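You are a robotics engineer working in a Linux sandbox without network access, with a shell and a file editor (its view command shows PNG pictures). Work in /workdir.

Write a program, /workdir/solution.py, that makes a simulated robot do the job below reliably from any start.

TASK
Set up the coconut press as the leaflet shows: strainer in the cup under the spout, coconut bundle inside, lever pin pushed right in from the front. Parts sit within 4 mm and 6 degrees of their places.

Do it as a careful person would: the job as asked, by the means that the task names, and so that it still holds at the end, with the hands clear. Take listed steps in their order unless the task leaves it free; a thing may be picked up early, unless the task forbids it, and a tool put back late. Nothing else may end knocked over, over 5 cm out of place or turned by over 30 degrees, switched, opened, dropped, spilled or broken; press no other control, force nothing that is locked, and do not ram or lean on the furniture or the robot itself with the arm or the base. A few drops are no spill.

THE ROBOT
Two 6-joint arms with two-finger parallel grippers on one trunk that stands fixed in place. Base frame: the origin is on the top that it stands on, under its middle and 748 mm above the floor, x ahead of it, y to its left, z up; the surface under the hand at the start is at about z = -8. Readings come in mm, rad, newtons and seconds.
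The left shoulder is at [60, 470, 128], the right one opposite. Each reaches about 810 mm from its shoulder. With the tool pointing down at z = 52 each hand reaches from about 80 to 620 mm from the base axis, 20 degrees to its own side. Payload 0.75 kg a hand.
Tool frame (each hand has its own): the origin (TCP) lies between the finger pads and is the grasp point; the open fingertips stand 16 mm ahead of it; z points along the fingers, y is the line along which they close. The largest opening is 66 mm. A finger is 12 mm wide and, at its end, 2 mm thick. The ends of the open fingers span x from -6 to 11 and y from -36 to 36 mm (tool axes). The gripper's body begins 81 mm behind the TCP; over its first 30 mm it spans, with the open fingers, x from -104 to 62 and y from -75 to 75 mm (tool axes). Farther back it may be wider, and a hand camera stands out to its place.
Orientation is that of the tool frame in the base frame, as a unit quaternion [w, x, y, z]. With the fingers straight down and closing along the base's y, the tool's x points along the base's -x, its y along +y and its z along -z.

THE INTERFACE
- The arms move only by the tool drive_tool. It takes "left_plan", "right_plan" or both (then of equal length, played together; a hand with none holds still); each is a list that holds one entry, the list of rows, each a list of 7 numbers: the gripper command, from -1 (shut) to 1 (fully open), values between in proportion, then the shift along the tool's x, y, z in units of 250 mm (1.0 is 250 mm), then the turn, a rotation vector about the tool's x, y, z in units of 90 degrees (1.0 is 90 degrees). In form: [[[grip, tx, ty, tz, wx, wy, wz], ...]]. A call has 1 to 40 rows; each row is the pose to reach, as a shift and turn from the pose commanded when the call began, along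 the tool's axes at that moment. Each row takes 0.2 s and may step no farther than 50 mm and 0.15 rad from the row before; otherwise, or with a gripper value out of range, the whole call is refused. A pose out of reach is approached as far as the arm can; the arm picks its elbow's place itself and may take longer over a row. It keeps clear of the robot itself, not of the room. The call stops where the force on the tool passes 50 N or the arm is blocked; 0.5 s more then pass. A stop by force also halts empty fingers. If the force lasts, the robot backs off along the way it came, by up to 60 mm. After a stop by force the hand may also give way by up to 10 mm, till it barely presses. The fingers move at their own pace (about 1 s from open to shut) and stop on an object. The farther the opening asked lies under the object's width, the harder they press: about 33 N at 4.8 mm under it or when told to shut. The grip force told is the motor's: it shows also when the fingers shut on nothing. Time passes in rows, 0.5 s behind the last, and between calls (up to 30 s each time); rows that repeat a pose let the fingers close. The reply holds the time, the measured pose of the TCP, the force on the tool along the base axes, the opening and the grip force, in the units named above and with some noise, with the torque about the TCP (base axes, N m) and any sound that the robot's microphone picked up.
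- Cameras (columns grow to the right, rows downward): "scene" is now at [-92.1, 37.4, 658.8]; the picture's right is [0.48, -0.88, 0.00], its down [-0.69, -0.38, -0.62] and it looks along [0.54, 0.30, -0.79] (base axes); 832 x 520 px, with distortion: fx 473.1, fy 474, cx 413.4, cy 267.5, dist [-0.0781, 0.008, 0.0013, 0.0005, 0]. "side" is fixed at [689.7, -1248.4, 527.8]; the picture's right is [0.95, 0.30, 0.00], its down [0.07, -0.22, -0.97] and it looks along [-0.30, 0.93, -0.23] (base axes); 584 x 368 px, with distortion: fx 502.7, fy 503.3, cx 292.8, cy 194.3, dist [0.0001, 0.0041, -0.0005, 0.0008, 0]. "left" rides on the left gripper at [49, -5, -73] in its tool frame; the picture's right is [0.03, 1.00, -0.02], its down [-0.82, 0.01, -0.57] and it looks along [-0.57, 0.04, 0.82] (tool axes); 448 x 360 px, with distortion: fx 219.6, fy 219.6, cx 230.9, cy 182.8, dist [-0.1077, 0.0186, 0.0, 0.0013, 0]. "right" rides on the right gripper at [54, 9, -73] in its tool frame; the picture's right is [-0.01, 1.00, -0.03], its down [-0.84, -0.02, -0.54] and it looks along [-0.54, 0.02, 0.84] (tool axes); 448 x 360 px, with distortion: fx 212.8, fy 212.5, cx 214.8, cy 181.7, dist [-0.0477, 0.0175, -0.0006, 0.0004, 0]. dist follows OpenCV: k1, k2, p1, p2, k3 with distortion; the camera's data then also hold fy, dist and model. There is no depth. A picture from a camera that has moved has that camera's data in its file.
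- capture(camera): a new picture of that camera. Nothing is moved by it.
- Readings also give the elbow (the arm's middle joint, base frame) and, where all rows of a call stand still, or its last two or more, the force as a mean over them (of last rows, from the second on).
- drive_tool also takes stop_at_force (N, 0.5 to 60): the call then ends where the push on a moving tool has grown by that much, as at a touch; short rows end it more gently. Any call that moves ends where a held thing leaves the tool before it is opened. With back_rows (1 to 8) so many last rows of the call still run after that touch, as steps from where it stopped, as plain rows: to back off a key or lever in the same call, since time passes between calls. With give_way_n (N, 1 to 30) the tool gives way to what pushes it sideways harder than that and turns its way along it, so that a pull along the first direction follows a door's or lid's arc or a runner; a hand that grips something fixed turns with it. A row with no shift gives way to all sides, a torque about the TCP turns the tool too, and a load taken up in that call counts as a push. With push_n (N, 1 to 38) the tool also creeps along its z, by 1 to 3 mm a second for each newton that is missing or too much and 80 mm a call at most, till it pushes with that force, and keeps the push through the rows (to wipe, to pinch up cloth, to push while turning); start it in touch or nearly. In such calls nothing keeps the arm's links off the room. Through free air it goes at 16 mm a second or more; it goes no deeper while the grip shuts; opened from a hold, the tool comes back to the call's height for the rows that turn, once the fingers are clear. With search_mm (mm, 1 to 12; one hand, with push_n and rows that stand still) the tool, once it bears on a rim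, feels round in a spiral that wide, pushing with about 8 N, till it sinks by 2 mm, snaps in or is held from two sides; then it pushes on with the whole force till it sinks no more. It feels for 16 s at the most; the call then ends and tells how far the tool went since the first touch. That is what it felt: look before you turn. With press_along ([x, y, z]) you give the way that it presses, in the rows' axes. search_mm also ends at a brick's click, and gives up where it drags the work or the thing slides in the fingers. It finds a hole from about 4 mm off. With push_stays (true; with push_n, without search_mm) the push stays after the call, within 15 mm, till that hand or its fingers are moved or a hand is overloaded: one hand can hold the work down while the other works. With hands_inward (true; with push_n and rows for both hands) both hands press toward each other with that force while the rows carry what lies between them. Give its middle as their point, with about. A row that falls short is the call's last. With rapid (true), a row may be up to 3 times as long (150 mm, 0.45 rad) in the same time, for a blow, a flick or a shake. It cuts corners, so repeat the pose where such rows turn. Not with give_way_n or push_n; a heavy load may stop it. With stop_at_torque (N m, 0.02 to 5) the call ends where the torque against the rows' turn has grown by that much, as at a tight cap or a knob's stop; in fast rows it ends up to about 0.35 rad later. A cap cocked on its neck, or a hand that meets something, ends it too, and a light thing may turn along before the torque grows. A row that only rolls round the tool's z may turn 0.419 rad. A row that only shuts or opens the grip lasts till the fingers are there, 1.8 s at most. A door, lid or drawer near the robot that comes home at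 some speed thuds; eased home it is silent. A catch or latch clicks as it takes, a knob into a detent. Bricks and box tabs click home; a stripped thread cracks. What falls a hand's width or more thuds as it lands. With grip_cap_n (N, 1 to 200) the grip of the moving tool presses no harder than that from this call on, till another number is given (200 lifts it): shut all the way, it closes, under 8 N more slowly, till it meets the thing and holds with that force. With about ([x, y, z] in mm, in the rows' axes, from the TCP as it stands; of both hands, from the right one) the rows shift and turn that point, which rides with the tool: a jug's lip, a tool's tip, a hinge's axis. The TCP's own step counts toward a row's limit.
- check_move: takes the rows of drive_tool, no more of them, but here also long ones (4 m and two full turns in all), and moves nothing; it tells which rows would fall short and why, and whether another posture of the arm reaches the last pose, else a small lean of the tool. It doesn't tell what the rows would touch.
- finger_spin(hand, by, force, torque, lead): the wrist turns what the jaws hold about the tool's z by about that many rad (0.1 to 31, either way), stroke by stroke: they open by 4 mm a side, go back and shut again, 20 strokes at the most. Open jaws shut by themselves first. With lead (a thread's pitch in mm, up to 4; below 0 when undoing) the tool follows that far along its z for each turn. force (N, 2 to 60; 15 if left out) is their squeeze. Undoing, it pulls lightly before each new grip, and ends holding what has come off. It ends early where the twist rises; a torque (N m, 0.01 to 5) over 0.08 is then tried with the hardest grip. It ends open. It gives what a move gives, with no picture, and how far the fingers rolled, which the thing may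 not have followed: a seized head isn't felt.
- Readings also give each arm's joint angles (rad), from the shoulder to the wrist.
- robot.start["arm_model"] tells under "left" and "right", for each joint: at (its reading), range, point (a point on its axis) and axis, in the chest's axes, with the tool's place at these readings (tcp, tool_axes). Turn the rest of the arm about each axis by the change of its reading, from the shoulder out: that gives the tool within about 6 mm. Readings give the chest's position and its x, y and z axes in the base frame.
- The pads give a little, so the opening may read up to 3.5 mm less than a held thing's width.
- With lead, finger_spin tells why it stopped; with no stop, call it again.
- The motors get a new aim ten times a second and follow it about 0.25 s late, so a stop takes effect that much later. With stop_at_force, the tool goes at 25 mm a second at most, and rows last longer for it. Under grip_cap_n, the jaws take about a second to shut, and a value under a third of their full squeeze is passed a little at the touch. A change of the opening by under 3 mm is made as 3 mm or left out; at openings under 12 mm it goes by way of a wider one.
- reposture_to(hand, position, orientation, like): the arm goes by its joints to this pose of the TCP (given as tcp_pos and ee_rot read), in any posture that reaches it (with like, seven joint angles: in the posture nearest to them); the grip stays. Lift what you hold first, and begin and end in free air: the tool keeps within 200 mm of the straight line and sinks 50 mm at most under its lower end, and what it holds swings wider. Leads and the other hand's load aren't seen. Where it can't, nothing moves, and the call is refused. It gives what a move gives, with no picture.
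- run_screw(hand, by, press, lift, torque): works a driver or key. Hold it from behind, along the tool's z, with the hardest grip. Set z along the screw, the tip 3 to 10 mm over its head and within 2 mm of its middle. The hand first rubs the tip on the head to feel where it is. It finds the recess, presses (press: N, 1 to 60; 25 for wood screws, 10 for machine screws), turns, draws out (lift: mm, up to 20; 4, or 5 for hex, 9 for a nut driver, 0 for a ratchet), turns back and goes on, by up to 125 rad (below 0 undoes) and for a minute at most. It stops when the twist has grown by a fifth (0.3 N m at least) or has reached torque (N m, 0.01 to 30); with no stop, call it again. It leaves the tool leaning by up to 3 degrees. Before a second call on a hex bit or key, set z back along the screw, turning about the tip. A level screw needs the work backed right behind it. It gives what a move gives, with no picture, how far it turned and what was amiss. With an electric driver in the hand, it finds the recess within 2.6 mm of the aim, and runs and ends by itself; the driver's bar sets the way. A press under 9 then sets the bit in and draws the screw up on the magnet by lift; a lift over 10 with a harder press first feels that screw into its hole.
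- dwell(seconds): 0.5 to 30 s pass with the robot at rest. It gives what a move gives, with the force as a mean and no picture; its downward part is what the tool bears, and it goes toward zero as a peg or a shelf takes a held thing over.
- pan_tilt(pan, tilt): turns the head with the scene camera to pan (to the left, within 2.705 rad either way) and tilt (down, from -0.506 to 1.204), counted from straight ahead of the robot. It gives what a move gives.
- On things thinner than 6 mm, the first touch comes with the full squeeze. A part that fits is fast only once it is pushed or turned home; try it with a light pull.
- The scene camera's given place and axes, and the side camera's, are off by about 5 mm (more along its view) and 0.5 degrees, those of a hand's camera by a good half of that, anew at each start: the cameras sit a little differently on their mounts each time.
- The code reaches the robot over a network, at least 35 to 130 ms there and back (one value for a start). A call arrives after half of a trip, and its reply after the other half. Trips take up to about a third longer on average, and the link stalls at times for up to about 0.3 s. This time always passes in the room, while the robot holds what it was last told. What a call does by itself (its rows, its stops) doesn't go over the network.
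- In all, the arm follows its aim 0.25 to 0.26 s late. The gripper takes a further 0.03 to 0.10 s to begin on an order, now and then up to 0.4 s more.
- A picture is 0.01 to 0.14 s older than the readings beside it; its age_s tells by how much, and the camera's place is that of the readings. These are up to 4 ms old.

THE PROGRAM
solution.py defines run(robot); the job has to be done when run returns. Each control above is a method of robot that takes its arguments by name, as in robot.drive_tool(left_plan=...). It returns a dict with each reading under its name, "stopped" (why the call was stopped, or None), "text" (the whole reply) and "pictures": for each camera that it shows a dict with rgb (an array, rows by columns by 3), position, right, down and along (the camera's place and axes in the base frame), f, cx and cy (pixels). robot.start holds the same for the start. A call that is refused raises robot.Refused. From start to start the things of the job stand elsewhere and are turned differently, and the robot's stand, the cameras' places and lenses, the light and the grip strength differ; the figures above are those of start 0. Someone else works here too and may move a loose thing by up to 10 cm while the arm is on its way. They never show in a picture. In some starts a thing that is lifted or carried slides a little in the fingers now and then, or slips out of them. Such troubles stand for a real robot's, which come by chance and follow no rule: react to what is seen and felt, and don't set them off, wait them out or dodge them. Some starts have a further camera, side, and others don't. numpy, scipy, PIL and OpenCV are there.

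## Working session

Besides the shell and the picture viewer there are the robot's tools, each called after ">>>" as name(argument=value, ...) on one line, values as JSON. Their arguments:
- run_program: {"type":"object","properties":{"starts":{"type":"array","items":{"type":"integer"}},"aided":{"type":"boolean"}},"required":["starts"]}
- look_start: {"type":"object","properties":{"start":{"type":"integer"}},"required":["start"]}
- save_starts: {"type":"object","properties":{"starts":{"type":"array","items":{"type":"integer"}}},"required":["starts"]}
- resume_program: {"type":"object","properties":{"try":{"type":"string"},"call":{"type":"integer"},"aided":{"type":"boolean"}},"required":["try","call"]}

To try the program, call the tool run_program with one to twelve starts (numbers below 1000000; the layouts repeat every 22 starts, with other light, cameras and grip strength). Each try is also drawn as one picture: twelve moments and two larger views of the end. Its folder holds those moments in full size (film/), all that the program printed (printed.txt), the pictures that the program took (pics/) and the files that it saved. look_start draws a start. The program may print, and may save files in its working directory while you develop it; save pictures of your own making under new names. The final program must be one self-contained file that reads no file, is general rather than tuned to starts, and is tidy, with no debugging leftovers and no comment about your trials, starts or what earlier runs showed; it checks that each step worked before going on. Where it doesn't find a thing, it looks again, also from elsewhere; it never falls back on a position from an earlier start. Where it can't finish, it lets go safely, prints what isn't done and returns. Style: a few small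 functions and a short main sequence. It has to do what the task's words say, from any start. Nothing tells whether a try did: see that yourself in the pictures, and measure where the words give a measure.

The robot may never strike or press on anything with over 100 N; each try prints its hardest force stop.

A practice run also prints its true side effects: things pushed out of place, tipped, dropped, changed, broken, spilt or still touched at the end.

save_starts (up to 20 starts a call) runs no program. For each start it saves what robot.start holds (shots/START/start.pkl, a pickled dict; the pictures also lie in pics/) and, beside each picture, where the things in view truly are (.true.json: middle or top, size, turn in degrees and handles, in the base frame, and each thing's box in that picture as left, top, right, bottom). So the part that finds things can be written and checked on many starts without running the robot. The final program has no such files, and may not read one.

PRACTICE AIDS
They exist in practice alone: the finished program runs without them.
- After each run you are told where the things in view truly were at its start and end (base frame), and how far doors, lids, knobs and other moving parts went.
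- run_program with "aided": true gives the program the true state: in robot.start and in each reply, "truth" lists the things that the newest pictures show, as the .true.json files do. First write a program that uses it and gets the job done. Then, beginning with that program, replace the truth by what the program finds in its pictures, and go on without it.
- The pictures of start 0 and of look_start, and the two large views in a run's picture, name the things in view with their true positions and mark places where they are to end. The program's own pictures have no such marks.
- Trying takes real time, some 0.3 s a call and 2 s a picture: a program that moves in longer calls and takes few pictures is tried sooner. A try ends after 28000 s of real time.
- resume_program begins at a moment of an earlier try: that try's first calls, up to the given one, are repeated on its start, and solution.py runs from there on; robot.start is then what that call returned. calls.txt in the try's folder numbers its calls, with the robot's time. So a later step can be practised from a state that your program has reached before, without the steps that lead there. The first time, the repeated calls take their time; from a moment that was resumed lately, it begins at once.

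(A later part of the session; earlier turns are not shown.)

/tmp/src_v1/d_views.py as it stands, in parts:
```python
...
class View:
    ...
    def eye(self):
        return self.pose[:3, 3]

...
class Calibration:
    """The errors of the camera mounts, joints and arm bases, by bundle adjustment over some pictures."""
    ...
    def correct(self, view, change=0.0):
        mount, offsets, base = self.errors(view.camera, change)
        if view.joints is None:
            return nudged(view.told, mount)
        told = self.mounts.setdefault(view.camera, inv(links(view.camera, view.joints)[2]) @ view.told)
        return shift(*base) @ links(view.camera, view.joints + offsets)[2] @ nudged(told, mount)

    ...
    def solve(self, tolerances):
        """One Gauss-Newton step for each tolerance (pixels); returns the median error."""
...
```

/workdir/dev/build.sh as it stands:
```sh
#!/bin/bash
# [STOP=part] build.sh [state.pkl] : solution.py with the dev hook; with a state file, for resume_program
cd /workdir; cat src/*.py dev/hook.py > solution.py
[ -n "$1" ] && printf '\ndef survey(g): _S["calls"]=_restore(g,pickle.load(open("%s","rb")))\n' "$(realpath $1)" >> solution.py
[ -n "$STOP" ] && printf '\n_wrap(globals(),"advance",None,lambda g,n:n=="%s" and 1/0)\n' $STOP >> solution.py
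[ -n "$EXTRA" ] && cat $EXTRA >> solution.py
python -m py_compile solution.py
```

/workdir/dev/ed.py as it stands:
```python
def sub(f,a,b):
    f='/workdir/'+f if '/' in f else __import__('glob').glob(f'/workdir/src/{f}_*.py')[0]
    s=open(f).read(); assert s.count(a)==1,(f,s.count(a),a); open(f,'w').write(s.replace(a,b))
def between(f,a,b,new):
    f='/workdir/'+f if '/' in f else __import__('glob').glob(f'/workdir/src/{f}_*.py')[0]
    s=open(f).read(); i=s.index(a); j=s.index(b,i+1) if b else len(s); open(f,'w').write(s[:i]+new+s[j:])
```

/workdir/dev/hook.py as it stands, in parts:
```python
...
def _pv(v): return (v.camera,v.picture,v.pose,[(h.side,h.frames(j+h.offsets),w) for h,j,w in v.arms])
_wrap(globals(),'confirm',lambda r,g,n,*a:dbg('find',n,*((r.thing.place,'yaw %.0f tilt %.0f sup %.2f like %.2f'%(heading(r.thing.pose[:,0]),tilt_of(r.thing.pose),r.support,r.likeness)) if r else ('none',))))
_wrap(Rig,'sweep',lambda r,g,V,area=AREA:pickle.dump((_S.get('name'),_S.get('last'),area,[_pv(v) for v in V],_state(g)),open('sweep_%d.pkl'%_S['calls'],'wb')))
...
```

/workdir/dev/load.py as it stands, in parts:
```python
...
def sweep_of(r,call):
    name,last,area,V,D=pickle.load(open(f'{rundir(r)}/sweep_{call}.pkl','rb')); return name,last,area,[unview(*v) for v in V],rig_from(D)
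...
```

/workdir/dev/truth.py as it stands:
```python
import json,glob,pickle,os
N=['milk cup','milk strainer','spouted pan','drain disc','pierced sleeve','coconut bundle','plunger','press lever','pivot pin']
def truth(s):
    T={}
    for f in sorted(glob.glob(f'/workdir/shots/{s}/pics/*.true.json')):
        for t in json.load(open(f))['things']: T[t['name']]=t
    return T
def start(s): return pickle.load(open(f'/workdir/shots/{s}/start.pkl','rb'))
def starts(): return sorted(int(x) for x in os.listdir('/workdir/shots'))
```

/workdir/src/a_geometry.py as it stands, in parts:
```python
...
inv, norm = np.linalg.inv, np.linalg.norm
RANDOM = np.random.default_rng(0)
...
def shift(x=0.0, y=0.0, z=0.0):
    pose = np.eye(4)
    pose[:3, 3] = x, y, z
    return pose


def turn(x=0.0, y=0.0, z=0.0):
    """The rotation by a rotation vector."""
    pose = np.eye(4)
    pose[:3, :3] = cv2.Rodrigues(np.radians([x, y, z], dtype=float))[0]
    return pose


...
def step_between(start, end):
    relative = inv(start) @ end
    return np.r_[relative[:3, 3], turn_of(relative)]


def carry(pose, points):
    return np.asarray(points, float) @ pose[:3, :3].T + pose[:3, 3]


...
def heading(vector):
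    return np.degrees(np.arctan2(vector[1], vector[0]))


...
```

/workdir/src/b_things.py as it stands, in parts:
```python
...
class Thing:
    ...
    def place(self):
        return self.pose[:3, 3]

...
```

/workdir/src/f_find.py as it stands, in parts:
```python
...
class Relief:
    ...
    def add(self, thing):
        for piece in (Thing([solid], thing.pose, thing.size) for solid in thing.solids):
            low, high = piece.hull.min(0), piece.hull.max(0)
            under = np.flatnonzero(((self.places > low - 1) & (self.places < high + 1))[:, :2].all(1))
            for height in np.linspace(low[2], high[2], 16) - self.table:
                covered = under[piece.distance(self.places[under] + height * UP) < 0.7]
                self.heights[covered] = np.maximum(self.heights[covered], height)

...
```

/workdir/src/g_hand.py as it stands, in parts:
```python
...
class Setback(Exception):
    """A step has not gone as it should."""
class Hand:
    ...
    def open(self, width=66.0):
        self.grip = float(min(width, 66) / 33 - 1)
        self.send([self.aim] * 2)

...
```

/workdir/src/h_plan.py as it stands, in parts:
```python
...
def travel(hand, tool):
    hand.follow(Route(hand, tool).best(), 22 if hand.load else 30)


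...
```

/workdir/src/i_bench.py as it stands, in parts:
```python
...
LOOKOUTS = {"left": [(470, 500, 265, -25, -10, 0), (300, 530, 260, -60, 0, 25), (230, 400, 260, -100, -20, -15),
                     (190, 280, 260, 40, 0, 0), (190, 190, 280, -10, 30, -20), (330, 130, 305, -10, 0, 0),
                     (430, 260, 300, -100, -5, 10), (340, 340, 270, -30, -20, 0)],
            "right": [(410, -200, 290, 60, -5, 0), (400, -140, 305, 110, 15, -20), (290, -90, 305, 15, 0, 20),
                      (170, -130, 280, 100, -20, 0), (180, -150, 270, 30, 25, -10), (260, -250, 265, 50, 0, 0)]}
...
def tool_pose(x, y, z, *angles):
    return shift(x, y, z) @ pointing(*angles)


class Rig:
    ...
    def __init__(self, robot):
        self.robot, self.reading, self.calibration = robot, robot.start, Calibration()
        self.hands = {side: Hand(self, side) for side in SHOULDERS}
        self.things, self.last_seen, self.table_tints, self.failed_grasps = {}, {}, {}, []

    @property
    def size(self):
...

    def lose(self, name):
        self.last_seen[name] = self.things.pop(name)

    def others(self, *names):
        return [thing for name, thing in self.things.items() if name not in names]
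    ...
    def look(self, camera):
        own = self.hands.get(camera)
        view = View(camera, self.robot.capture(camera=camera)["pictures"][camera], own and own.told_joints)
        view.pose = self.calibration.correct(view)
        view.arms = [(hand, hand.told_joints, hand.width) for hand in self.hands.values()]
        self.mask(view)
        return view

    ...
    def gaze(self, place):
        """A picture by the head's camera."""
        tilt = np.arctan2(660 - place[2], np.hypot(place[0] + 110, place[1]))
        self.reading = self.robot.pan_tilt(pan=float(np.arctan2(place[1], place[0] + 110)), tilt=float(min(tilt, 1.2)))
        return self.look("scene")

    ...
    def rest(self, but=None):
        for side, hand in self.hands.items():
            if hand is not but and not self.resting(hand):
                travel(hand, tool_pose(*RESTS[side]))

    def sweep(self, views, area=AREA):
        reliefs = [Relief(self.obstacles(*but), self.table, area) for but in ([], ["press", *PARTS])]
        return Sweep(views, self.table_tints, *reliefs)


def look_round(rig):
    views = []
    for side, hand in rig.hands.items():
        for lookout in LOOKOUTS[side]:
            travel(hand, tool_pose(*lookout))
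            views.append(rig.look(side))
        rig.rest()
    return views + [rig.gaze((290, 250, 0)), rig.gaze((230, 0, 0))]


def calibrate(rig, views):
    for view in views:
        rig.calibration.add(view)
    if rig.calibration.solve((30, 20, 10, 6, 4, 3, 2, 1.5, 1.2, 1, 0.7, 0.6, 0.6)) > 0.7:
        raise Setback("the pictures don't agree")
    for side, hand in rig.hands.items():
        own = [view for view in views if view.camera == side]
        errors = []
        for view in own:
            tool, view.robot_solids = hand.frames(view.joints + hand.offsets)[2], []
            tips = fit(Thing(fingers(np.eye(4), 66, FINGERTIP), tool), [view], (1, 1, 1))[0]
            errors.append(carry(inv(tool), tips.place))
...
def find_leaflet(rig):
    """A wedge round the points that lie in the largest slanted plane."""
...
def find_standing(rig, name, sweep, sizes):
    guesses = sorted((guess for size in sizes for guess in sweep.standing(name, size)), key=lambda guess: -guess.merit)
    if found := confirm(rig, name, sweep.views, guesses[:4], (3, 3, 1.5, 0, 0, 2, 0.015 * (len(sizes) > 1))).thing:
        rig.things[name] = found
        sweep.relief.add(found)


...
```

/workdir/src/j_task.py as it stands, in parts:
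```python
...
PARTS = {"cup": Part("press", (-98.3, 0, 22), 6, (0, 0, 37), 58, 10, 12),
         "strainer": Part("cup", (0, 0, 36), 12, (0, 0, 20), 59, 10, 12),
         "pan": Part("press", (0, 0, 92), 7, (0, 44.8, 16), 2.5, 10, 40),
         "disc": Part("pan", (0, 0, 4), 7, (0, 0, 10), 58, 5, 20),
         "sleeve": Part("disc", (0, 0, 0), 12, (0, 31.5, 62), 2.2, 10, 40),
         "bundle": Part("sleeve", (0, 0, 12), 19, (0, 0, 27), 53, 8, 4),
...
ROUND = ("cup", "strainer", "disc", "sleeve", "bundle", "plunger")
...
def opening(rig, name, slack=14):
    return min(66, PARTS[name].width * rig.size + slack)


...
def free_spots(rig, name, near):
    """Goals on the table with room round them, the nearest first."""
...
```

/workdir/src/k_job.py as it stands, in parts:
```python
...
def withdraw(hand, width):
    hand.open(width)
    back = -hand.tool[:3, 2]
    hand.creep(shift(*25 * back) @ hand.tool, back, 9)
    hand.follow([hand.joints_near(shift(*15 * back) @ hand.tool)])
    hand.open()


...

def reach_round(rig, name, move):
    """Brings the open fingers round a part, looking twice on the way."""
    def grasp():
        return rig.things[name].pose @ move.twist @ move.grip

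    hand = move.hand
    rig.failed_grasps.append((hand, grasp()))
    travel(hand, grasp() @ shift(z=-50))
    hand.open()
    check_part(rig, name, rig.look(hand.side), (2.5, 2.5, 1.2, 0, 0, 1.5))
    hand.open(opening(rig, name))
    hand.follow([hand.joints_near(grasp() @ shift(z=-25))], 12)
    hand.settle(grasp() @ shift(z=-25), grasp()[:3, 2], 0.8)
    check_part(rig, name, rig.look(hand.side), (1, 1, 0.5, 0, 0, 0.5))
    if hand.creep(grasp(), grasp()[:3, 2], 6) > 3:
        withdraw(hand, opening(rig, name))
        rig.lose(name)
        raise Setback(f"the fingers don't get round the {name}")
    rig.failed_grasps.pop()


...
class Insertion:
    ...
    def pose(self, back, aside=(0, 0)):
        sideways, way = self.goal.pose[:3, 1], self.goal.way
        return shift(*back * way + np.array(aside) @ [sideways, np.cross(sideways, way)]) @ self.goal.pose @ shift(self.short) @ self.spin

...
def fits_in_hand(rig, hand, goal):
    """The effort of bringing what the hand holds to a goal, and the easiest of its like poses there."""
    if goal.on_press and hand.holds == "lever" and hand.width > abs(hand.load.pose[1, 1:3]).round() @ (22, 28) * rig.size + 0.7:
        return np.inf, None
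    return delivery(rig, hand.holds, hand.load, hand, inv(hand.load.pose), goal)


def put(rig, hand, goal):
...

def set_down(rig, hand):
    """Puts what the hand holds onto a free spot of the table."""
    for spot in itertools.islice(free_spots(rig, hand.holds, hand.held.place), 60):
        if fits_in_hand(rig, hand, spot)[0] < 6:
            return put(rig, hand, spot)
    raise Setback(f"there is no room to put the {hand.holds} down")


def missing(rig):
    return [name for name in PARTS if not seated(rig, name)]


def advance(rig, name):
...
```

```bash
cd /workdir; sed -i "s/r.support,r.likeness)) if r else ('none',)/r.support,r.likeness)) if r.thing else ('none',)/" dev/hook.py; cat dev/t3.py; cat dev/sm.py dev/lg.sh; ls runs/027_start130 runs/027_start133 runs/027_start131 | tr '\n' ' '
```

```text
from load import *
import resource
rss=lambda:resource.getrusage(0).ru_maxrss//1024
print('base',rss()); name,last,area,V,g=sweep_of('023_start118',36); print('loaded',rss()); t0=time.time()
sw=g.sweep(V); find_standing(g,'press',sw,(0.93,0.97,1.01,1.05)); print(rss(),len(sw.laid),time.time()-t0)
g.things['leaflet']=find_leaflet(g); sw.relief.add(g.things['leaflet'])
for n in PARTS: find_standing(g,n,sw,[g.size])
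find_standing(g,'bottle',sw,[1.0]); print(rss(),len(sw.laid),time.time()-t0,{k:t.place.round().tolist() for k,t in g.things.items()})
# sm.py RUN [-v] : short summary of dev.txt of all starts of a run
import sys,glob,re
for d in sorted(glob.glob(f'/workdir/runs/{sys.argv[1]}*'),key=lambda d:int(d.split('start')[-1])):
    try: L=open(d+'/dev.txt').read().split('\n')
    except FileNotFoundError: continue
    o=[]
    for l in L:
        m=re.match(r'\[(\d+) (\d+)s\] *(.*)',l)
        if not m or 'stops so far' in l: continue
        c,t,x=m.groups(); w=x.split()
        if w[0]=='TAKE': o.append('%s/%s@%s'%(w[1][:4],w[2][0],c))
        elif w[0] in('SETBACK','CRASH','NOTE') or w[0]=='TEXT' and 'stopped in' not in x: o.append('<<%s %s>>'%(c,x.replace('SETBACK ','').replace('; the commanded pose is now the measured one','').replace('(the readings are from after the stop)','').replace('the ','')))
        elif w[0]=='find' and w[2]=='none': o.append('no-'+w[1])
        elif w[0]=='size': o.append('s'+w[1])
        elif len(w)>1 and w[1]=='off':
            v=[float(k) for k in re.findall(r'-?\d+\.\d*',x)]
            if max(map(abs,v[:3]))>2.2 or max(map(abs,v[3:6]))>3: o.append('off'+str(v).replace(' ',''))
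        elif w[0]=='END': o.append('END@%s %ss'%(c,t))
    print(d.split('/')[-1],*o)
#!/bin/bash
# lg.sh RUNDIR from-regex to-regex : compact part of dev.txt
awk "/$2/{f=1} f{print} f&&/$3/{exit}" /workdir/runs/$1/dev.txt | sed -E 's/^\[([0-9]*) [^]]*\] */\1 /; s/ +/ /g; s/fit#/#/; s/-?0\.( |\])/0\1/g; s/\[ /[/; s/ \]/]/' | cut -c1-${W:-120}
runs/027_start130: calls.txt dev.txt film film.png fits.pkl pics printed.txt solution.py state_109.pkl state_113.pkl state_127.pkl state_141.pkl state_36.pkl state_50.pkl state_57.pkl state_72.pkl sweep_109.pkl sweep_127.pkl sweep_141.pkl sweep_36.pkl sweep_72.pkl  runs/027_start131: calls.txt dev.txt film film.png fits.pkl pics printed.txt solution.py state_100.pkl state_139.pkl state_156.pkl state_163.pkl state_178.pkl state_219.pkl state_263.pkl state_282.pkl state_290.pkl state_306.pkl state_342.pkl state_35.pkl state_377.pkl state_380.pkl state_383.pkl state_386.pkl state_80.pkl state_83.pkl sweep_100.pkl sweep_178.pkl sweep_306.pkl sweep_342.pkl sweep_35.pkl sweep_377.pkl  runs/027_start133: calls.txt dev.txt film film.png fits.pkl pics printed.txt solution.py state_133.pkl state_168.pkl state_203.pkl state_35.pkl state_54.pkl state_61.pkl state_77.pkl state_80.pkl state_96.pkl sweep_133.pkl sweep_168.pkl sweep_203.pkl sweep_35.pkl sweep_77.pkl sweep_96.pkl 
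```

```bash
cd /workdir; for s in 130 131 133 134; do echo == $s; grep -E "NOTE|SETBACK|TAKE" runs/027_start$s/dev.txt | cut -c1-130 | head -24; done
```

```text
== 130
[36 39s] TAKE cup left effort 1.5 seat tilt 0 [-32.  -8. 138.   0.  50. -32.]
[50 39s] SETBACK the left arm was stopped: stopped in row 7 (left hand): the held thing left the tool; the commanded pose is now t
[57 40s] SETBACK the cup is not in the fingers
[72 49s] SETBACK the cup is not to be seen
[109 66s] TAKE cup left effort 4.9 seat tilt 61 [ 32.  54.  61. -62.  81. 114.]
[113 66s] SETBACK the cup is not where it should be
[127 74s] SETBACK the cup can't be taken as it lies
[141 82s] SETBACK the cup is not to be seen
[143 82s] NOTE BAD cup strainer pan disc sleeve bundle plunger lever pin worst 421.9 plunger
== 131
[35 38s] TAKE cup left effort 1.3 seat tilt 0 [-31.  -5. 133.   0.  52. -31.]
[80 43s] TAKE strainer left effort 8.1 seat tilt 12 [-35. -12. 147.  -1.  58.  -4.]
[83 44s] SETBACK the strainer is not where it should be
[100 53s] TAKE strainer left effort 5.0 seat tilt 0 [-56. -16. 148.  -0.  48.  19.]
[139 59s] TAKE pan left effort 3.9 seat tilt 0 [-17.  18. 107.  -0.  55.  10.]
[156 61s] NOTE DROP pan [460. 270.  82.]
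[156 61s] SETBACK dropped
[163 61s] SETBACK the pan is not in the fingers
[178 67s] TAKE pan left effort 3.9 seat tilt 0 [-18.  19. 105.   0.  56.   9.]
[219 71s] TAKE disc left effort 3.4 seat tilt 0 [ 1. 29. 89. -0. 62.  1.]
[263 77s] TAKE sleeve right effort 6.1 [220. -40.] tilt 12 [ 35.  45.  53.   2.  70. -10.]
[282 80s] NOTE DROP sleeve [248. -56.  43.]
[282 80s] SETBACK dropped
[290 80s] SETBACK the sleeve is not in the fingers
[306 87s] SETBACK the sleeve is not to be seen
[342 103s] SETBACK the sleeve is not to be seen
[377 119s] TAKE sleeve right effort 29.1 [220. -40.] tilt 54 [-171.    8.  143.  -22.   80. -110.]
[380 119s] SETBACK the right arm was stopped: out of reach
[380 122s] TAKE sleeve right effort 34.8 [220. -40.] tilt 54 [-173.    8.  143.  -23.   80.   69.]
[383 122s] SETBACK the right arm was stopped: out of reach
[383 125s] TAKE sleeve right effort 35.1 [220. -40.] tilt 54 [-171.    8.  143.  -22.   80. -110.]
[386 125s] SETBACK the right arm was stopped: out of reach
[388 125s] NOTE BAD sleeve bundle plunger lever pin worst 252.3 bundle
== 133
[35 37s] TAKE cup left effort 4.1 seat tilt 12 [-57. -17. 147.  -6.  60. -24.]
[54 40s] NOTE DROP cup [208. 323.  80.]
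[54 40s] SETBACK dropped
[61 40s] SETBACK the cup is not in the fingers
[77 49s] TAKE cup left effort 7.2 seat tilt 20 [ 93. -61. 138. -20. 101.  86.]
[80 49s] SETBACK the cup is not where it should be
[96 57s] SETBACK the cup is not to be seen
[133 75s] SETBACK the cup is not to be seen
[168 92s] SETBACK the cup is not to be seen
[203 109s] SETBACK the cup is not to be seen
[205 109s] NOTE BAD cup strainer pan disc sleeve bundle plunger lever pin worst 419.2 disc
== 134
[35 38s] TAKE cup left effort 1.4 seat tilt 0 [-19.  -3. 131.  -0.  51. -18.]
[70 43s] TAKE strainer left effort 4.4 seat tilt 0 [  2. -12. 145.  -0.  46.   2.]
[104 48s] TAKE pan left effort 4.2 seat tilt 0 [-79.  -4. 138.  -0.  46.  58.]
[142 53s] TAKE disc left effort 2.9 seat tilt 0 [ 16.  20. 105.  -0.  55.  16.]
[145 53s] SETBACK the disc is not where it should be
[161 56s] TAKE disc left effort 5.4 seat tilt 0 [ 10.  31.  87.   0.  62. -65.]
[178 62s] NOTE DROP disc [386. 496.  80.]
[178 62s] SETBACK dropped
[185 63s] SETBACK the disc is not in the fingers
[200 65s] TAKE disc left effort 3.0 seat tilt 0 [ 11.  12. 118.   0.  50.  11.]
[238 69s] TAKE sleeve left effort 1.1 seat tilt 0 [-20.  14. 104.  -0.  62. -20.]
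[257 71s] NOTE DROP sleeve [371. 201. 128.]
[257 71s] SETBACK dropped
[266 71s] SETBACK the sleeve is not in the fingers
[281 79s] SETBACK the sleeve is not to be seen
[317 95s] SETBACK the sleeve is not to be seen
[352 110s] TAKE sleeve left effort 5.6 seat tilt 56 [ 39. -36. 147.  38. 111.  42.]
[355 110s] SETBACK the sleeve is not where it should be
[371 116s] SETBACK the sleeve is not to be seen
[410 129s] NOTE BAD sleeve bundle plunger lever pin worst 292.4 bundle
```

```bash
cd /workdir/dev; cat load.py; cat > t8.py <<'E'
from load import *
import glob,sys
for d in sorted(glob.glob('/workdir/runs/02[367]_*'))[int(sys.argv[1])::2]:
    ns=sorted(int(f.split('_')[-1][:-4]) for f in glob.glob(d+'/sweep_*.pkl'))
    if not ns: continue
    n=ns[0]
    try: old=pickle.load(open(d+'/state_%d.pkl'%n,'rb'))['things']
    except FileNotFoundError: continue
    name,last,area,V,g=sweep_of(d.split('/')[-1],n)
    sw=g.sweep(V); find_standing(g,'press',sw,(0.93,0.97,1.01,1.05))
    g.things['leaflet']=find_leaflet(g); sw.relief.add(g.things['leaflet'])
    for k in PARTS: find_standing(g,k,sw,[g.size])
    find_standing(g,'bottle',sw,[1.0])
    out=[]
    for k in set(old)|set(g.things):
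        if k=='leaflet': continue
        if k not in old or k not in g.things: out.append((k,k in old,k in g.things)); continue
        s=step_between(old[k][0],g.things[k].pose)
        if norm(s[:3])>1.5 or (k not in ROUND+('bottle',) and norm(s[3:])>2): out.append((k,s.round(1).tolist()))
    print(d[-12:],out,flush=True)
E
(timeout 560 python t8.py 0 > /tmp/t8a.txt 2>&1 &) ; timeout 560 python t8.py 1; sleep 15; cat /tmp/t8a.txt
```

```text
import os; os.environ["OPENBLAS_NUM_THREADS"]="1"
import glob,pickle,sys,time,os
sys.path.insert(0,'/workdir/dev')
for _f in sorted(glob.glob('/workdir/src/*.py')): exec(compile(open(_f).read(),_f,'exec'))
np.set_printoptions(precision=2,suppress=True,linewidth=170)
def sheet(t,f='/tmp/a.png',n=4):
    t=list(t)
    while len(t)%n: t.append(t[0]*0)
    cv2.imwrite(f,np.vstack([np.hstack(t[i:i+n]) for i in range(0,len(t),n)]))
from truth import N,truth
PARTS9=['cup','strainer','pan','disc','sleeve','bundle','plunger','lever','pin']
def true_thing(k,t,size):
    c=np.array(t['centre'],float); th=Thing(SHAPES[k],turn(z=t['yaw']+(90 if k=='pin' else 0)),size); h=Thing(SHAPES[k],size=size).hull
    return th.at(shift(*(c-carry(th.pose,(h.min(0)+h.max(0))/2)))@th.pose)
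def true_things(s):
    T=truth(s); size=max(T['press lever']['size'])/286
    return {k:true_thing(k,T[n],size) for k,n in zip(PARTS9,N) if n in T}
def overlay(v,things,centre=None,w=None,size=300,others=(),gamma=.75,pitch=2.5,robot=True,draw=True):
    X=np.vstack([t.edges(v.eye,pitch)[0] for t in things]); uv,ok=v.project(X); allu=uv[ok]
    uv=uv[v.sees(X,others) if robot else ok]
    if len(allu)==0 and centre is None: return np.zeros((size,size,3),np.uint8)
    c=(allu.min(0)+allu.max(0))/2 if centre is None else v.project(np.array(centre,float))[0]; w=w or np.ptp(allu,axis=0).max()+20; k=size/w*(1 if v.camera in('scene','side') else 1)
    im=cv2.warpAffine(v.rgb[:,:,::-1],np.array([[k,0,size/2-k*c[0]],[0,k,size/2-k*c[1]]]),(size,size),flags=cv2.INTER_CUBIC)
    im=(255*(im/255.)**gamma).astype(np.uint8)
    if draw:
        for u in (uv-c)*k+size/2: cv2.circle(im,tuple((u*16).astype(int)),12,(255,0,255),-1,cv2.LINE_AA,4)
    return im
def rundir(r): return sorted(glob.glob(f'/workdir/runs/*{r}*' if '_' not in r else f'/workdir/runs/*{r}'))[-1]
def fits(r):
    f=open(rundir(r)+'/fits.pkl','rb'); out={}
    while True:
        try: n,before,after,sup,spread,pv,others,views=pickle.load(f)
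        except EOFError: return out
        mk=lambda L:[Thing(SHAPES[k],p,s) for k,p,s in L]
        V=[]
        for cam,pic,pose,arms in views:
            v=View(cam,pic,None); v.pose=pose; v.tools={s:fr[2] for s,fr,w in arms}; v.widths={s:w for s,fr,w in arms}
            for s,fr,w in arms: v.robot_solids+=fingers(fr[2],w)+([] if s==cam else arm_solids(fr))
            V.append(v)
        one=lambda L:mk(L)[0] if len(L)==1 else Thing(mk(L))
        out[n]=dict(names=[k for k,_,_ in before],before=one(before),after=one(after),sup=sup,spread=spread,pivot=pv,others=mk(others),views=V)
_h=open('/workdir/dev/hook.py').read(); exec(_h[_h.index('def _restore'):_h.index('class _Count')])
def rig_from(D):
    class R: start=pickle.load(open('/workdir/shots/0/start.pkl','rb'))
    g=Rig(R); _restore(g,D); return g
def rig_of(r,call=None):
    d=rundir(r); fs=sorted(glob.glob(d+'/state_*.pkl'),key=lambda f:int(f.split('_')[-1][:-4])); return rig_from(pickle.load(open(fs[-1] if call is None else fs[0] if call==0 else f'{d}/state_{call}.pkl','rb')))
def unview(cam,pic,pose,arms):
    v=View(cam,pic,None); v.pose=pose
    for s,fr,w in arms: v.robot_solids+=fingers(fr[2],w)+([] if s==cam else arm_solids(fr))
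    return v
def sweep_of(r,call):
    name,last,area,V,D=pickle.load(open(f'{rundir(r)}/sweep_{call}.pkl','rb')); return name,last,area,[unview(*v) for v in V],rig_from(D)
def set_joints(h,j):
    t=np.radians((j-h.offsets)*JOINT_SIGNS[h.side]); h.rig.reading[h.side+'_joint angles']=np.insert(t,2,0)
def why(g,h,tool,width,skip=()):
    j=h.joints_at(tool); return j.round(),{k:round(float(clearance(h,j,width,[t])),1) for k,t in [*g.things.items(),*enumerate(FIXTURES)] if k not in skip and clearance(h,j,width,[t])<8}
STARTS=(0,1,2,3,4,27,6,7,8,9,10,11,12)
def survey_of(s):
    L=pickle.load(open(glob.glob(f'/workdir/runs/00[67]_start{s}/log.pkl')[0],'rb')); cal=Calibration(); V=[]
    cal.values,cal.points=pickle.load(open('/workdir/dev/g3.pkl','rb'))[s]
    for cam,p,j,w,tag in L['views']:
        if tag: continue
        v=View(cam,p,j.get(cam)); V.append(v); v.pose=cal.correct(v)
        for k in j:
            fr=shift(*cal.errors(k)[2])@links(k,j[k]+cal.errors(k)[1]); v.robot_solids+=fingers(fr[2],w[k])+([] if k==cam else arm_solids(fr))
    return cal,V
023_start115 []
023_start117 []
023_start119 []
023_start121 []
026_start123 []
026_start125 []
026_start127 []
026_start140 []
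027_start130 []
027_start132 []
027_start134 []
023_start114 []
023_start116 []
023_start120 []
023_start122 []
026_start124 []
026_start126 []
026_start128 []
027_start129 []
027_start131 []
027_start133 []
027_start135 []
```

```bash
cd /workdir; STOP=strainer dev/build.sh runs/027_start130/state_57.pkl
```

```text
(no output)
```

>>> resume_program(try="027_start130", call=57, aided=true)

```text
start 130: the program ran to its end; ended at 218 s after 53 calls; force stops 0; side effects: the hand isn't clear of press cup; picture: runs/028_start130/film.png
truly, at the start (base frame, mm): milk cup middle [265.0, 339.0, 18.0], turned -84.0 degrees; milk strainer middle [220.0, 439.0, 6.0], turned 166.0 degrees; spouted pan middle [371.0, 391.0, 5.0], turned 91.0 degrees; drain disc middle [65.0, 238.0, 0.0], turned -61.0 degrees; pierced sleeve middle [141.0, 112.0, 32.0], turned 46.0 degrees; coconut bundle middle [313.0, -92.0, 14.0], turned -110.0 degrees; plunger middle [538.0, 472.0, 22.0], turned -114.0 degrees; press lever middle [249.0, 138.0, 8.0], turned -89.0 degrees; pivot pin middle [390.0, -134.0, 3.0], turned -62.0 degrees; copper hopper middle [404.0, -377.0, 24.0], turned -82.0 degrees; powder drawer middle [225.0, -350.0, 15.0], turned -133.0 degrees; clamp plate middle [423.0, -549.0, 9.0], turned -97.0 degrees; plate rest middle [423.0, -549.0, -1.0], turned -97.0 degrees; wing nut middle [347.0, -272.0, 5.0], turned -68.0 degrees; washing-up liquid middle [504.0, -259.0, 94.0], turned -120.0 degrees; wing nut middle [265.0, -253.0, 5.0], turned -52.0 degrees
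truly, at the end (base frame, mm): milk cup middle [351.0, 227.0, 41.0], turned 111.0 degrees; milk strainer middle [220.0, 439.0, 6.0], turned 166.0 degrees; spouted pan middle [371.0, 391.0, 5.0], turned 91.0 degrees; drain disc middle [65.0, 238.0, 0.0], turned -61.0 degrees; pierced sleeve middle [141.0, 112.0, 32.0], turned 46.0 degrees; coconut bundle middle [313.0, -92.0, 14.0], turned -110.0 degrees; plunger middle [538.0, 472.0, 22.0], turned -114.0 degrees; press lever middle [249.0, 138.0, 8.0], turned -89.0 degrees; pivot pin middle [390.0, -134.0, 3.0], turned -62.0 degrees; picture leaflet middle [554.0, 197.0, 133.0], turned -97.0 degrees; copper hopper middle [404.0, -377.0, 24.0], turned -82.0 degrees; powder drawer middle [225.0, -350.0, 15.0], turned -133.0 degrees; clamp plate middle [423.0, -549.0, 9.0], turned -97.0 degrees; plate rest middle [423.0, -549.0, -1.0], turned -97.0 degrees; wing nut middle [347.0, -272.0, 5.0], turned -68.0 degrees; wing nut middle [265.0, -253.0, 5.0], turned -52.0 degrees
```

```bash
cd /workdir; python dev/sm.py 028; dev/lg.sh 028_start130 . END | grep -v '^[0-9]* #.*cup 0\.[0-2]' | head -60; STOP=strainer dev/build.sh runs/027_start133/state_61.pkl
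```

```text
028_start130 no-cup cup/l@72 <<108 CRASH Traceback (most recent call last): | try: _run(_Count(robot)) | persist(lambda: advance(rig, missing(rig)[0]), lambda: not missing(rig), 45) | step() | persist(lambda: advance(rig, missing(rig)[0]), lambda: not missing(rig), 45) | if before: before(*a,**k) | _wrap(globals(),"advance",None,lambda g,n:n=="strainer" and 1/0) | ZeroDivisionError: division by zero>> END@108 21s <<110 NOTE BAD strainer pan disc sleeve bundle plunger lever pin worst 422.0 plunger>>
72 #1 whole 0.46 [0.2 0 -0.4 0 0 0]
72 find cup none
72 find cup [306.3 363.2 17.] yaw 28 tilt 83 sup 0.50 like 0.26
72 truth {'centre': [321.0, 343.0, 22.0], 'yaw': -149.0, 'tilt': 85}
72 TAKE cup left effort 10.3 seat tilt 48 [-35. 33. 95. 11. 99. -156.]
76 #2 cup 0.58 [0.8 -0.4 -0.7 0 0 0]
78 settle 0 [1.3 -0.6 1.7]
79 #3 cup 0.55 [-0.6 1.3 0.4 0 0 0]
84 creep -0.8 5,-14,5 3,-13,4 2,-5,-1 -1,-4,-7 -1,-5,-15 F [7. -5. -3.]
85 shut 59.3 9.4
87 #4 cup 0.77 [-0.9 0.2 0 1.2 -2.3 0.1]
90 #5 cup 0.58 [-1.5 -0.4 1.7 -2.8 4.1 0]
90 #6 whole 0.40 [-1.1 0.7 -0.4 0 0 0]
90 #7 whole 0.00 [0 0 0 0 0 0]
92 settle 2 [0 -0.1 0.1]
93 #8 cup 0.59 [0 0 -0.1 0 0 0]
93 #9 whole 0.37 [0 -0.3 -0.1 0 0 -0.1]
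93 #10 whole 0.00 [0 0 0 0 0 0]
94 settle 1 [0 0.2 1.2]
99 creep 0.7 -1,3,-7 4,5,-4 1,6,7 1,2,9 5,5,7 F [-4. 2. 4.]
100 #11 cup 0.62 [0 0 0 0.1 0.2 -0.1]
105 creep -0.8 -5,-6,-9 -13,-8,-11 -3,-6,0 4,-5,10 F [7. -2. -3.]
108 #12 whole 0.40 [-0.4 0.5 0.2 0 0 0.2]
108 #13 cup 0.55 [-0.4 -0.4 0.5 0.1 0.1 0]
108 #14 cup 0.48 [0.1 -0.2 0 0 0 0]
108 cup off [0.3 0.4 0 0 0 -0.1]
108 CRASH Traceback (most recent call last): | try: _run(_Count(robot)) | persist(lambda: advance(rig, missing(rig)[0]),
108 END
```

>>> resume_program(try="027_start133", call=61, aided=true)

```text
start 133: the program ran to its end; ended at 238 s after 60 calls; force stops 0; side effects: the hand isn't clear of press cup; picture: runs/029_start133/film.png
truly, at the start (base frame, mm): milk cup middle [118.0, 324.0, 17.0], turned 44.0 degrees; milk strainer middle [215.0, 410.0, 6.0], turned -67.0 degrees; spouted pan middle [327.0, 410.0, 5.0], turned -100.0 degrees; drain disc middle [463.0, 511.0, 0.0], turned -84.0 degrees; pierced sleeve middle [368.0, 304.0, 30.0], turned 173.0 degrees; coconut bundle middle [328.0, -55.0, 13.0], turned -74.0 degrees; plunger middle [411.0, 99.0, 21.0], turned -83.0 degrees; press lever middle [210.0, 107.0, 8.0], turned -85.0 degrees; pivot pin middle [336.0, -136.0, 3.0], turned -99.0 degrees; powder drawer middle [277.0, -393.0, 16.0], turned -79.0 degrees; washing-up liquid middle [435.0, -269.0, 95.0], turned 175.0 degrees; copper hopper middle [450.0, -375.0, 24.0], turned -48.0 degrees; clamp plate middle [468.0, -504.0, 9.0], turned -86.0 degrees; plate rest middle [468.0, -504.0, 0.0], turned -86.0 degrees; wing nut middle [339.0, -261.0, 4.0], turned -135.0 degrees; spacer middle [186.0, -263.0, 7.0], turned -106.0 degrees
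truly, at the end (base frame, mm): milk cup middle [292.0, 231.0, 39.0], turned -6.0 degrees; milk strainer middle [215.0, 410.0, 6.0], turned -67.0 degrees; spouted pan middle [327.0, 410.0, 5.0], turned -100.0 degrees; drain disc middle [463.0, 511.0, 0.0], turned -84.0 degrees; pierced sleeve middle [368.0, 304.0, 30.0], turned 173.0 degrees; coconut bundle middle [328.0, -55.0, 13.0], turned -74.0 degrees; plunger middle [411.0, 99.0, 21.0], turned -83.0 degrees; press lever middle [210.0, 107.0, 8.0], turned -85.0 degrees; pivot pin middle [336.0, -136.0, 3.0], turned -99.0 degrees; picture leaflet middle [568.0, 171.0, 123.0], turned -86.0 degrees; powder drawer middle [277.0, -393.0, 16.0], turned -79.0 degrees; copper hopper middle [450.0, -375.0, 24.0], turned -48.0 degrees; clamp plate middle [468.0, -504.0, 9.0], turned -86.0 degrees; washing-up liquid middle [435.0, -269.0, 95.0], turned 175.0 degrees; plate rest middle [468.0, -504.0, 0.0], turned -86.0 degrees; spacer middle [186.0, -263.0, 7.0], turned -106.0 degrees
```

```bash
cd /workdir; python dev/sm.py 029 | cut -c1-200; STOP=bundle dev/build.sh runs/027_start131/state_290.pkl
```

```text
029_start133 no-cup cup/l@78 <<119 CRASH Traceback (most recent call last): | try: _run(_Count(robot)) | persist(lambda: advance(rig, missing(rig)[0]), lambda: not missing(rig), 45) | step() | persist
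```

>>> resume_program(try="027_start131", call=290, aided=true)

```text
start 131: the program ran to its end; ended at 649 s after 91 calls; force stops 0; side effects: none; picture: runs/030_start131/film.png
truly, at the start (base frame, mm): milk cup middle [287.0, 327.0, 22.0], turned -91.0 degrees; milk strainer middle [191.0, 371.0, 11.0], turned -154.0 degrees; spouted pan middle [409.0, 335.0, 10.0], turned -72.0 degrees; drain disc middle [518.0, 478.0, 5.0], turned -148.0 degrees; pierced sleeve middle [557.0, -143.0, 34.0], turned -93.0 degrees; coconut bundle middle [133.0, 37.0, 18.0], turned -104.0 degrees; plunger middle [454.0, 139.0, 25.0], turned -107.0 degrees; press lever middle [215.0, 158.0, 13.0], turned -94.0 degrees; pivot pin middle [486.0, -26.0, 9.0], turned -101.0 degrees; powder drawer middle [294.0, -400.0, 22.0], turned -68.0 degrees; spacer middle [248.0, -321.0, 13.0], turned -60.0 degrees; clamp plate middle [451.0, -526.0, 15.0], turned -92.0 degrees; copper hopper middle [427.0, -321.0, 28.0], turned -81.0 degrees; plate rest middle [451.0, -526.0, 6.0], turned -92.0 degrees; spacer middle [263.0, -258.0, 13.0], turned -47.0 degrees; picture leaflet middle [604.0, -566.0, 123.0], turned -95.0 degrees
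truly, at the end (base frame, mm): milk cup middle [357.0, 197.0, 42.0], turned 178.0 degrees; milk strainer middle [357.0, 196.0, 64.0], turned -127.0 degrees; spouted pan middle [355.0, 124.0, 95.0], turned -92.0 degrees; drain disc middle [355.0, 104.0, 94.0], turned 165.0 degrees; pierced sleeve middle [354.0, 104.0, 123.0], turned 165.0 degrees; coconut bundle middle [133.0, 37.0, 18.0], turned -104.0 degrees; plunger middle [454.0, 139.0, 25.0], turned -107.0 degrees; press lever middle [215.0, 158.0, 13.0], turned -94.0 degrees; pivot pin middle [486.0, -26.0, 9.0], turned -101.0 degrees; powder drawer middle [294.0, -400.0, 22.0], turned -68.0 degrees; picture leaflet middle [629.0, 138.0, 123.0], turned -92.0 degrees; spacer middle [248.0, -321.0, 13.0], turned -60.0 degrees; clamp plate middle [451.0, -526.0, 15.0], turned -92.0 degrees; plate rest middle [451.0, -526.0, 6.0], turned -92.0 degrees; copper hopper middle [427.0, -321.0, 28.0], turned -81.0 degrees; wing nut middle [318.0, -219.0, 10.0], turned -63.0 degrees
```

```bash
cd /workdir; python dev/sm.py 030 | cut -c1-400; cat dev/t7.py; cat dev/ed.py
```

```text
030_start131 no-sleeve slee/r@306 slee/l@343 <<379 CRASH Traceback (most recent call last): | try: _run(_Count(robot)) | persist(lambda: advance(rig, missing(rig)[0]), lambda: not missing(rig), 45) | step() | persist(lambda: advance(rig, missing(rig)[0]), lambda: not missing(rig), 45) | if before: before(*a,**k) | _wrap(globals(),"advance",None,lambda g,n:n=="bundle" and 1/0) | ZeroDivisionError: 
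# offline: identify + next_move on saved sweeps
from load import *
for a in sys.argv[1:]:
    r,c=a.split(','); name,last,area,V,g=sweep_of(r,c); last=None if last is None else Thing(SHAPES[name],last,g.size)
    f=identify(g,name,g.sweep(V,area),last); g.things[name]=f.thing; t0=time.time()
    print(a[-7:],name,f.thing.place,'tilt %.0f merit %.2f'%(tilt_of(f.thing.pose),f.merit),end=' ')
    pickle.dump(f.thing.pose,open('/tmp/pose_%s.pkl'%a,'wb'))
    try: m=next_move(g,name); t=f.thing.pose@m.twist@m.grip; print(m.hand.side,'%.1f'%m.effort,m.goal.on_press or m.goal.pose[:2,3],'lean %.0f'%tilt_of(m.goal.lean),'pick tilt %.0f pitch %.0f'%(180-tilt_of(t),180-tilt_of(m.grip)),why(g,m.hand,t,opening(g,name),[name]),'%.0fs'%(time.time()-t0))
    except Setback as e: print(e,'%.0fs'%(time.time()-t0))
def sub(f,a,b):
    f='/workdir/'+f if '/' in f else __import__('glob').glob(f'/workdir/src/{f}_*.py')[0]
    s=open(f).read(); assert s.count(a)==1,(f,s.count(a),a); open(f,'w').write(s.replace(a,b))
def between(f,a,b,new):
    f='/workdir/'+f if '/' in f else __import__('glob').glob(f'/workdir/src/{f}_*.py')[0]
    s=open(f).read(); i=s.index(a); j=s.index(b,i+1) if b else len(s); open(f,'w').write(s[:i]+new+s[j:])
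```

```bash
cd /workdir/dev; cat > /tmp/e.py <<'E'
from ed import *
sub('i','''    def lose(self, name):
        self.last_seen[name] = self.things.pop(name)
''','''    def lose(self, name):
        if name in self.things:
            self.last_seen[name] = self.things.pop(name)
''')
sub('i','''        self.things, self.last_seen, self.table_tints, self.failed_grasps = {}, {}, {}, []
''','''        self.things, self.last_seen, self.table_tints, self.failed_grasps = {}, {}, {}, []
        self.lookout_shift = np.eye(4)
''')
between('i','def look_round(rig):','    for side, hand in rig.hands.items():\n        own','''def look_round(rig):
    """Pictures of the whole table; the next ones will be taken from elsewhere."""
    views, aside = [], rig.lookout_shift
    rig.lookout_shift = shift(*RANDOM.uniform((-25, -40, 0), (0, 40, 25)))
    for side, hand in rig.hands.items():
        for lookout in LOOKOUTS[side]:
            travel(hand, aside @ tool_pose(*lookout))
            views.append(rig.look(side))
        rig.rest()
    return views + [rig.gaze(place) for place in carry(aside, [(290, 250, 0), (230, 0, 0)])]


def calibrate(rig, views):
    calibration = Calibration()
    for view in views:
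        view.pose = calibration.correct(view)
        calibration.add(view)
    if len(calibration.pairs) < 200 or calibration.solve((30, 20, 10, 6, 4, 3, 2, 1.5, 1.2, 1, 0.7, 0.6, 0.6)) > 0.7:
        raise Setback("the pictures don't agree")
    rig.calibration = calibration
''')
sub('k','''        withdraw(hand, opening(rig, name))
        rig.lose(name)
        raise Setback(f"the fingers don't get round the {name}")
''','''        withdraw(hand, opening(rig, name))
        raise Setback(f"the fingers don't get round the {name}")
''')
sub('k','''    reach_round(rig, name, move)
    way_out''','''    try:
        reach_round(rig, name, move)
    except Setback:
        rig.lose(name)
        raise
    way_out''')
between('k','def set_down(','def missing(','''def set_down(rig, hand):
    """Puts what the hand holds onto a free spot of the table: upright or, failing that, as it hangs."""
    held = hand.held
    spots = list(itertools.islice(free_spots(rig, hand.holds, held.place), 30))
    lowered = shift(*-held.place[:2], rig.table - held.hull[:, 2].min()) @ held.pose
    for spot in spots + [spot._replace(pose=shift(*spot.pose[:2, 3]) @ lowered) for spot in spots]:
        if fits_in_hand(rig, hand, spot)[0] < 8:
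            return put(rig, hand, spot)
    raise Setback(f"there is no room to put the {hand.holds} down")


''')
E
PYTHONPATH=. python /tmp/e.py; grep -n "calibration" ../runs/02[67]*/dev.txt | cut -c1-100
```

```text
../runs/026_start123/dev.txt:1:[35 5s] calibration 0.25 px, table -8.3 644
../runs/026_start124/dev.txt:1:[35 5s] calibration 0.30 px, table -5.2 588
../runs/026_start125/dev.txt:1:[35 5s] calibration 0.31 px, table -7.3 550
../runs/026_start126/dev.txt:1:[35 5s] calibration 0.28 px, table -7.3 518
../runs/026_start127/dev.txt:1:[35 5s] calibration 0.28 px, table -4.6 521
../runs/026_start128/dev.txt:1:[35 5s] calibration 0.30 px, table -8.7 636
../runs/026_start140/dev.txt:1:[36 5s] calibration 0.26 px, table -7.8 387
../runs/027_start129/dev.txt:1:[35 5s] calibration 0.29 px, table -4.1 594
../runs/027_start130/dev.txt:1:[36 5s] calibration 0.27 px, table -7.5 568
../runs/027_start131/dev.txt:1:[35 5s] calibration 0.27 px, table -3.4 560
../runs/027_start132/dev.txt:1:[35 5s] calibration 0.30 px, table -4.5 484
../runs/027_start133/dev.txt:1:[35 5s] calibration 0.25 px, table -5.6 487
../runs/027_start134/dev.txt:1:[35 5s] calibration 0.26 px, table -5.4 722
../runs/027_start135/dev.txt:1:[35 5s] calibration 0.29 px, table -1.8 508
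```

```bash
cd /workdir/dev; cat > /tmp/e.py <<'E'
from ed import *
sub('k','''    lowered = shift(*-held.place[:2], rig.table - held.hull[:, 2].min()) @ held.pose
    for spot in spots + [spot._replace(pose=shift(*spot.pose[:2, 3]) @ lowered) for spot in spots]:
''','''    hanging = turn(z=-heading(held.pose[:, 0])) @ shift(*-held.place[:2], -held.hull[:, 2].min()) @ held.pose
    for spot in spots + [spot._replace(pose=spot.pose @ shift(z=rig.table - spot.pose[2, 3]) @ hanging) for spot in spots]:
''')
E
PYTHONPATH=. python /tmp/e.py; cd ..; dev/build.sh
```

```text
(no output)
```

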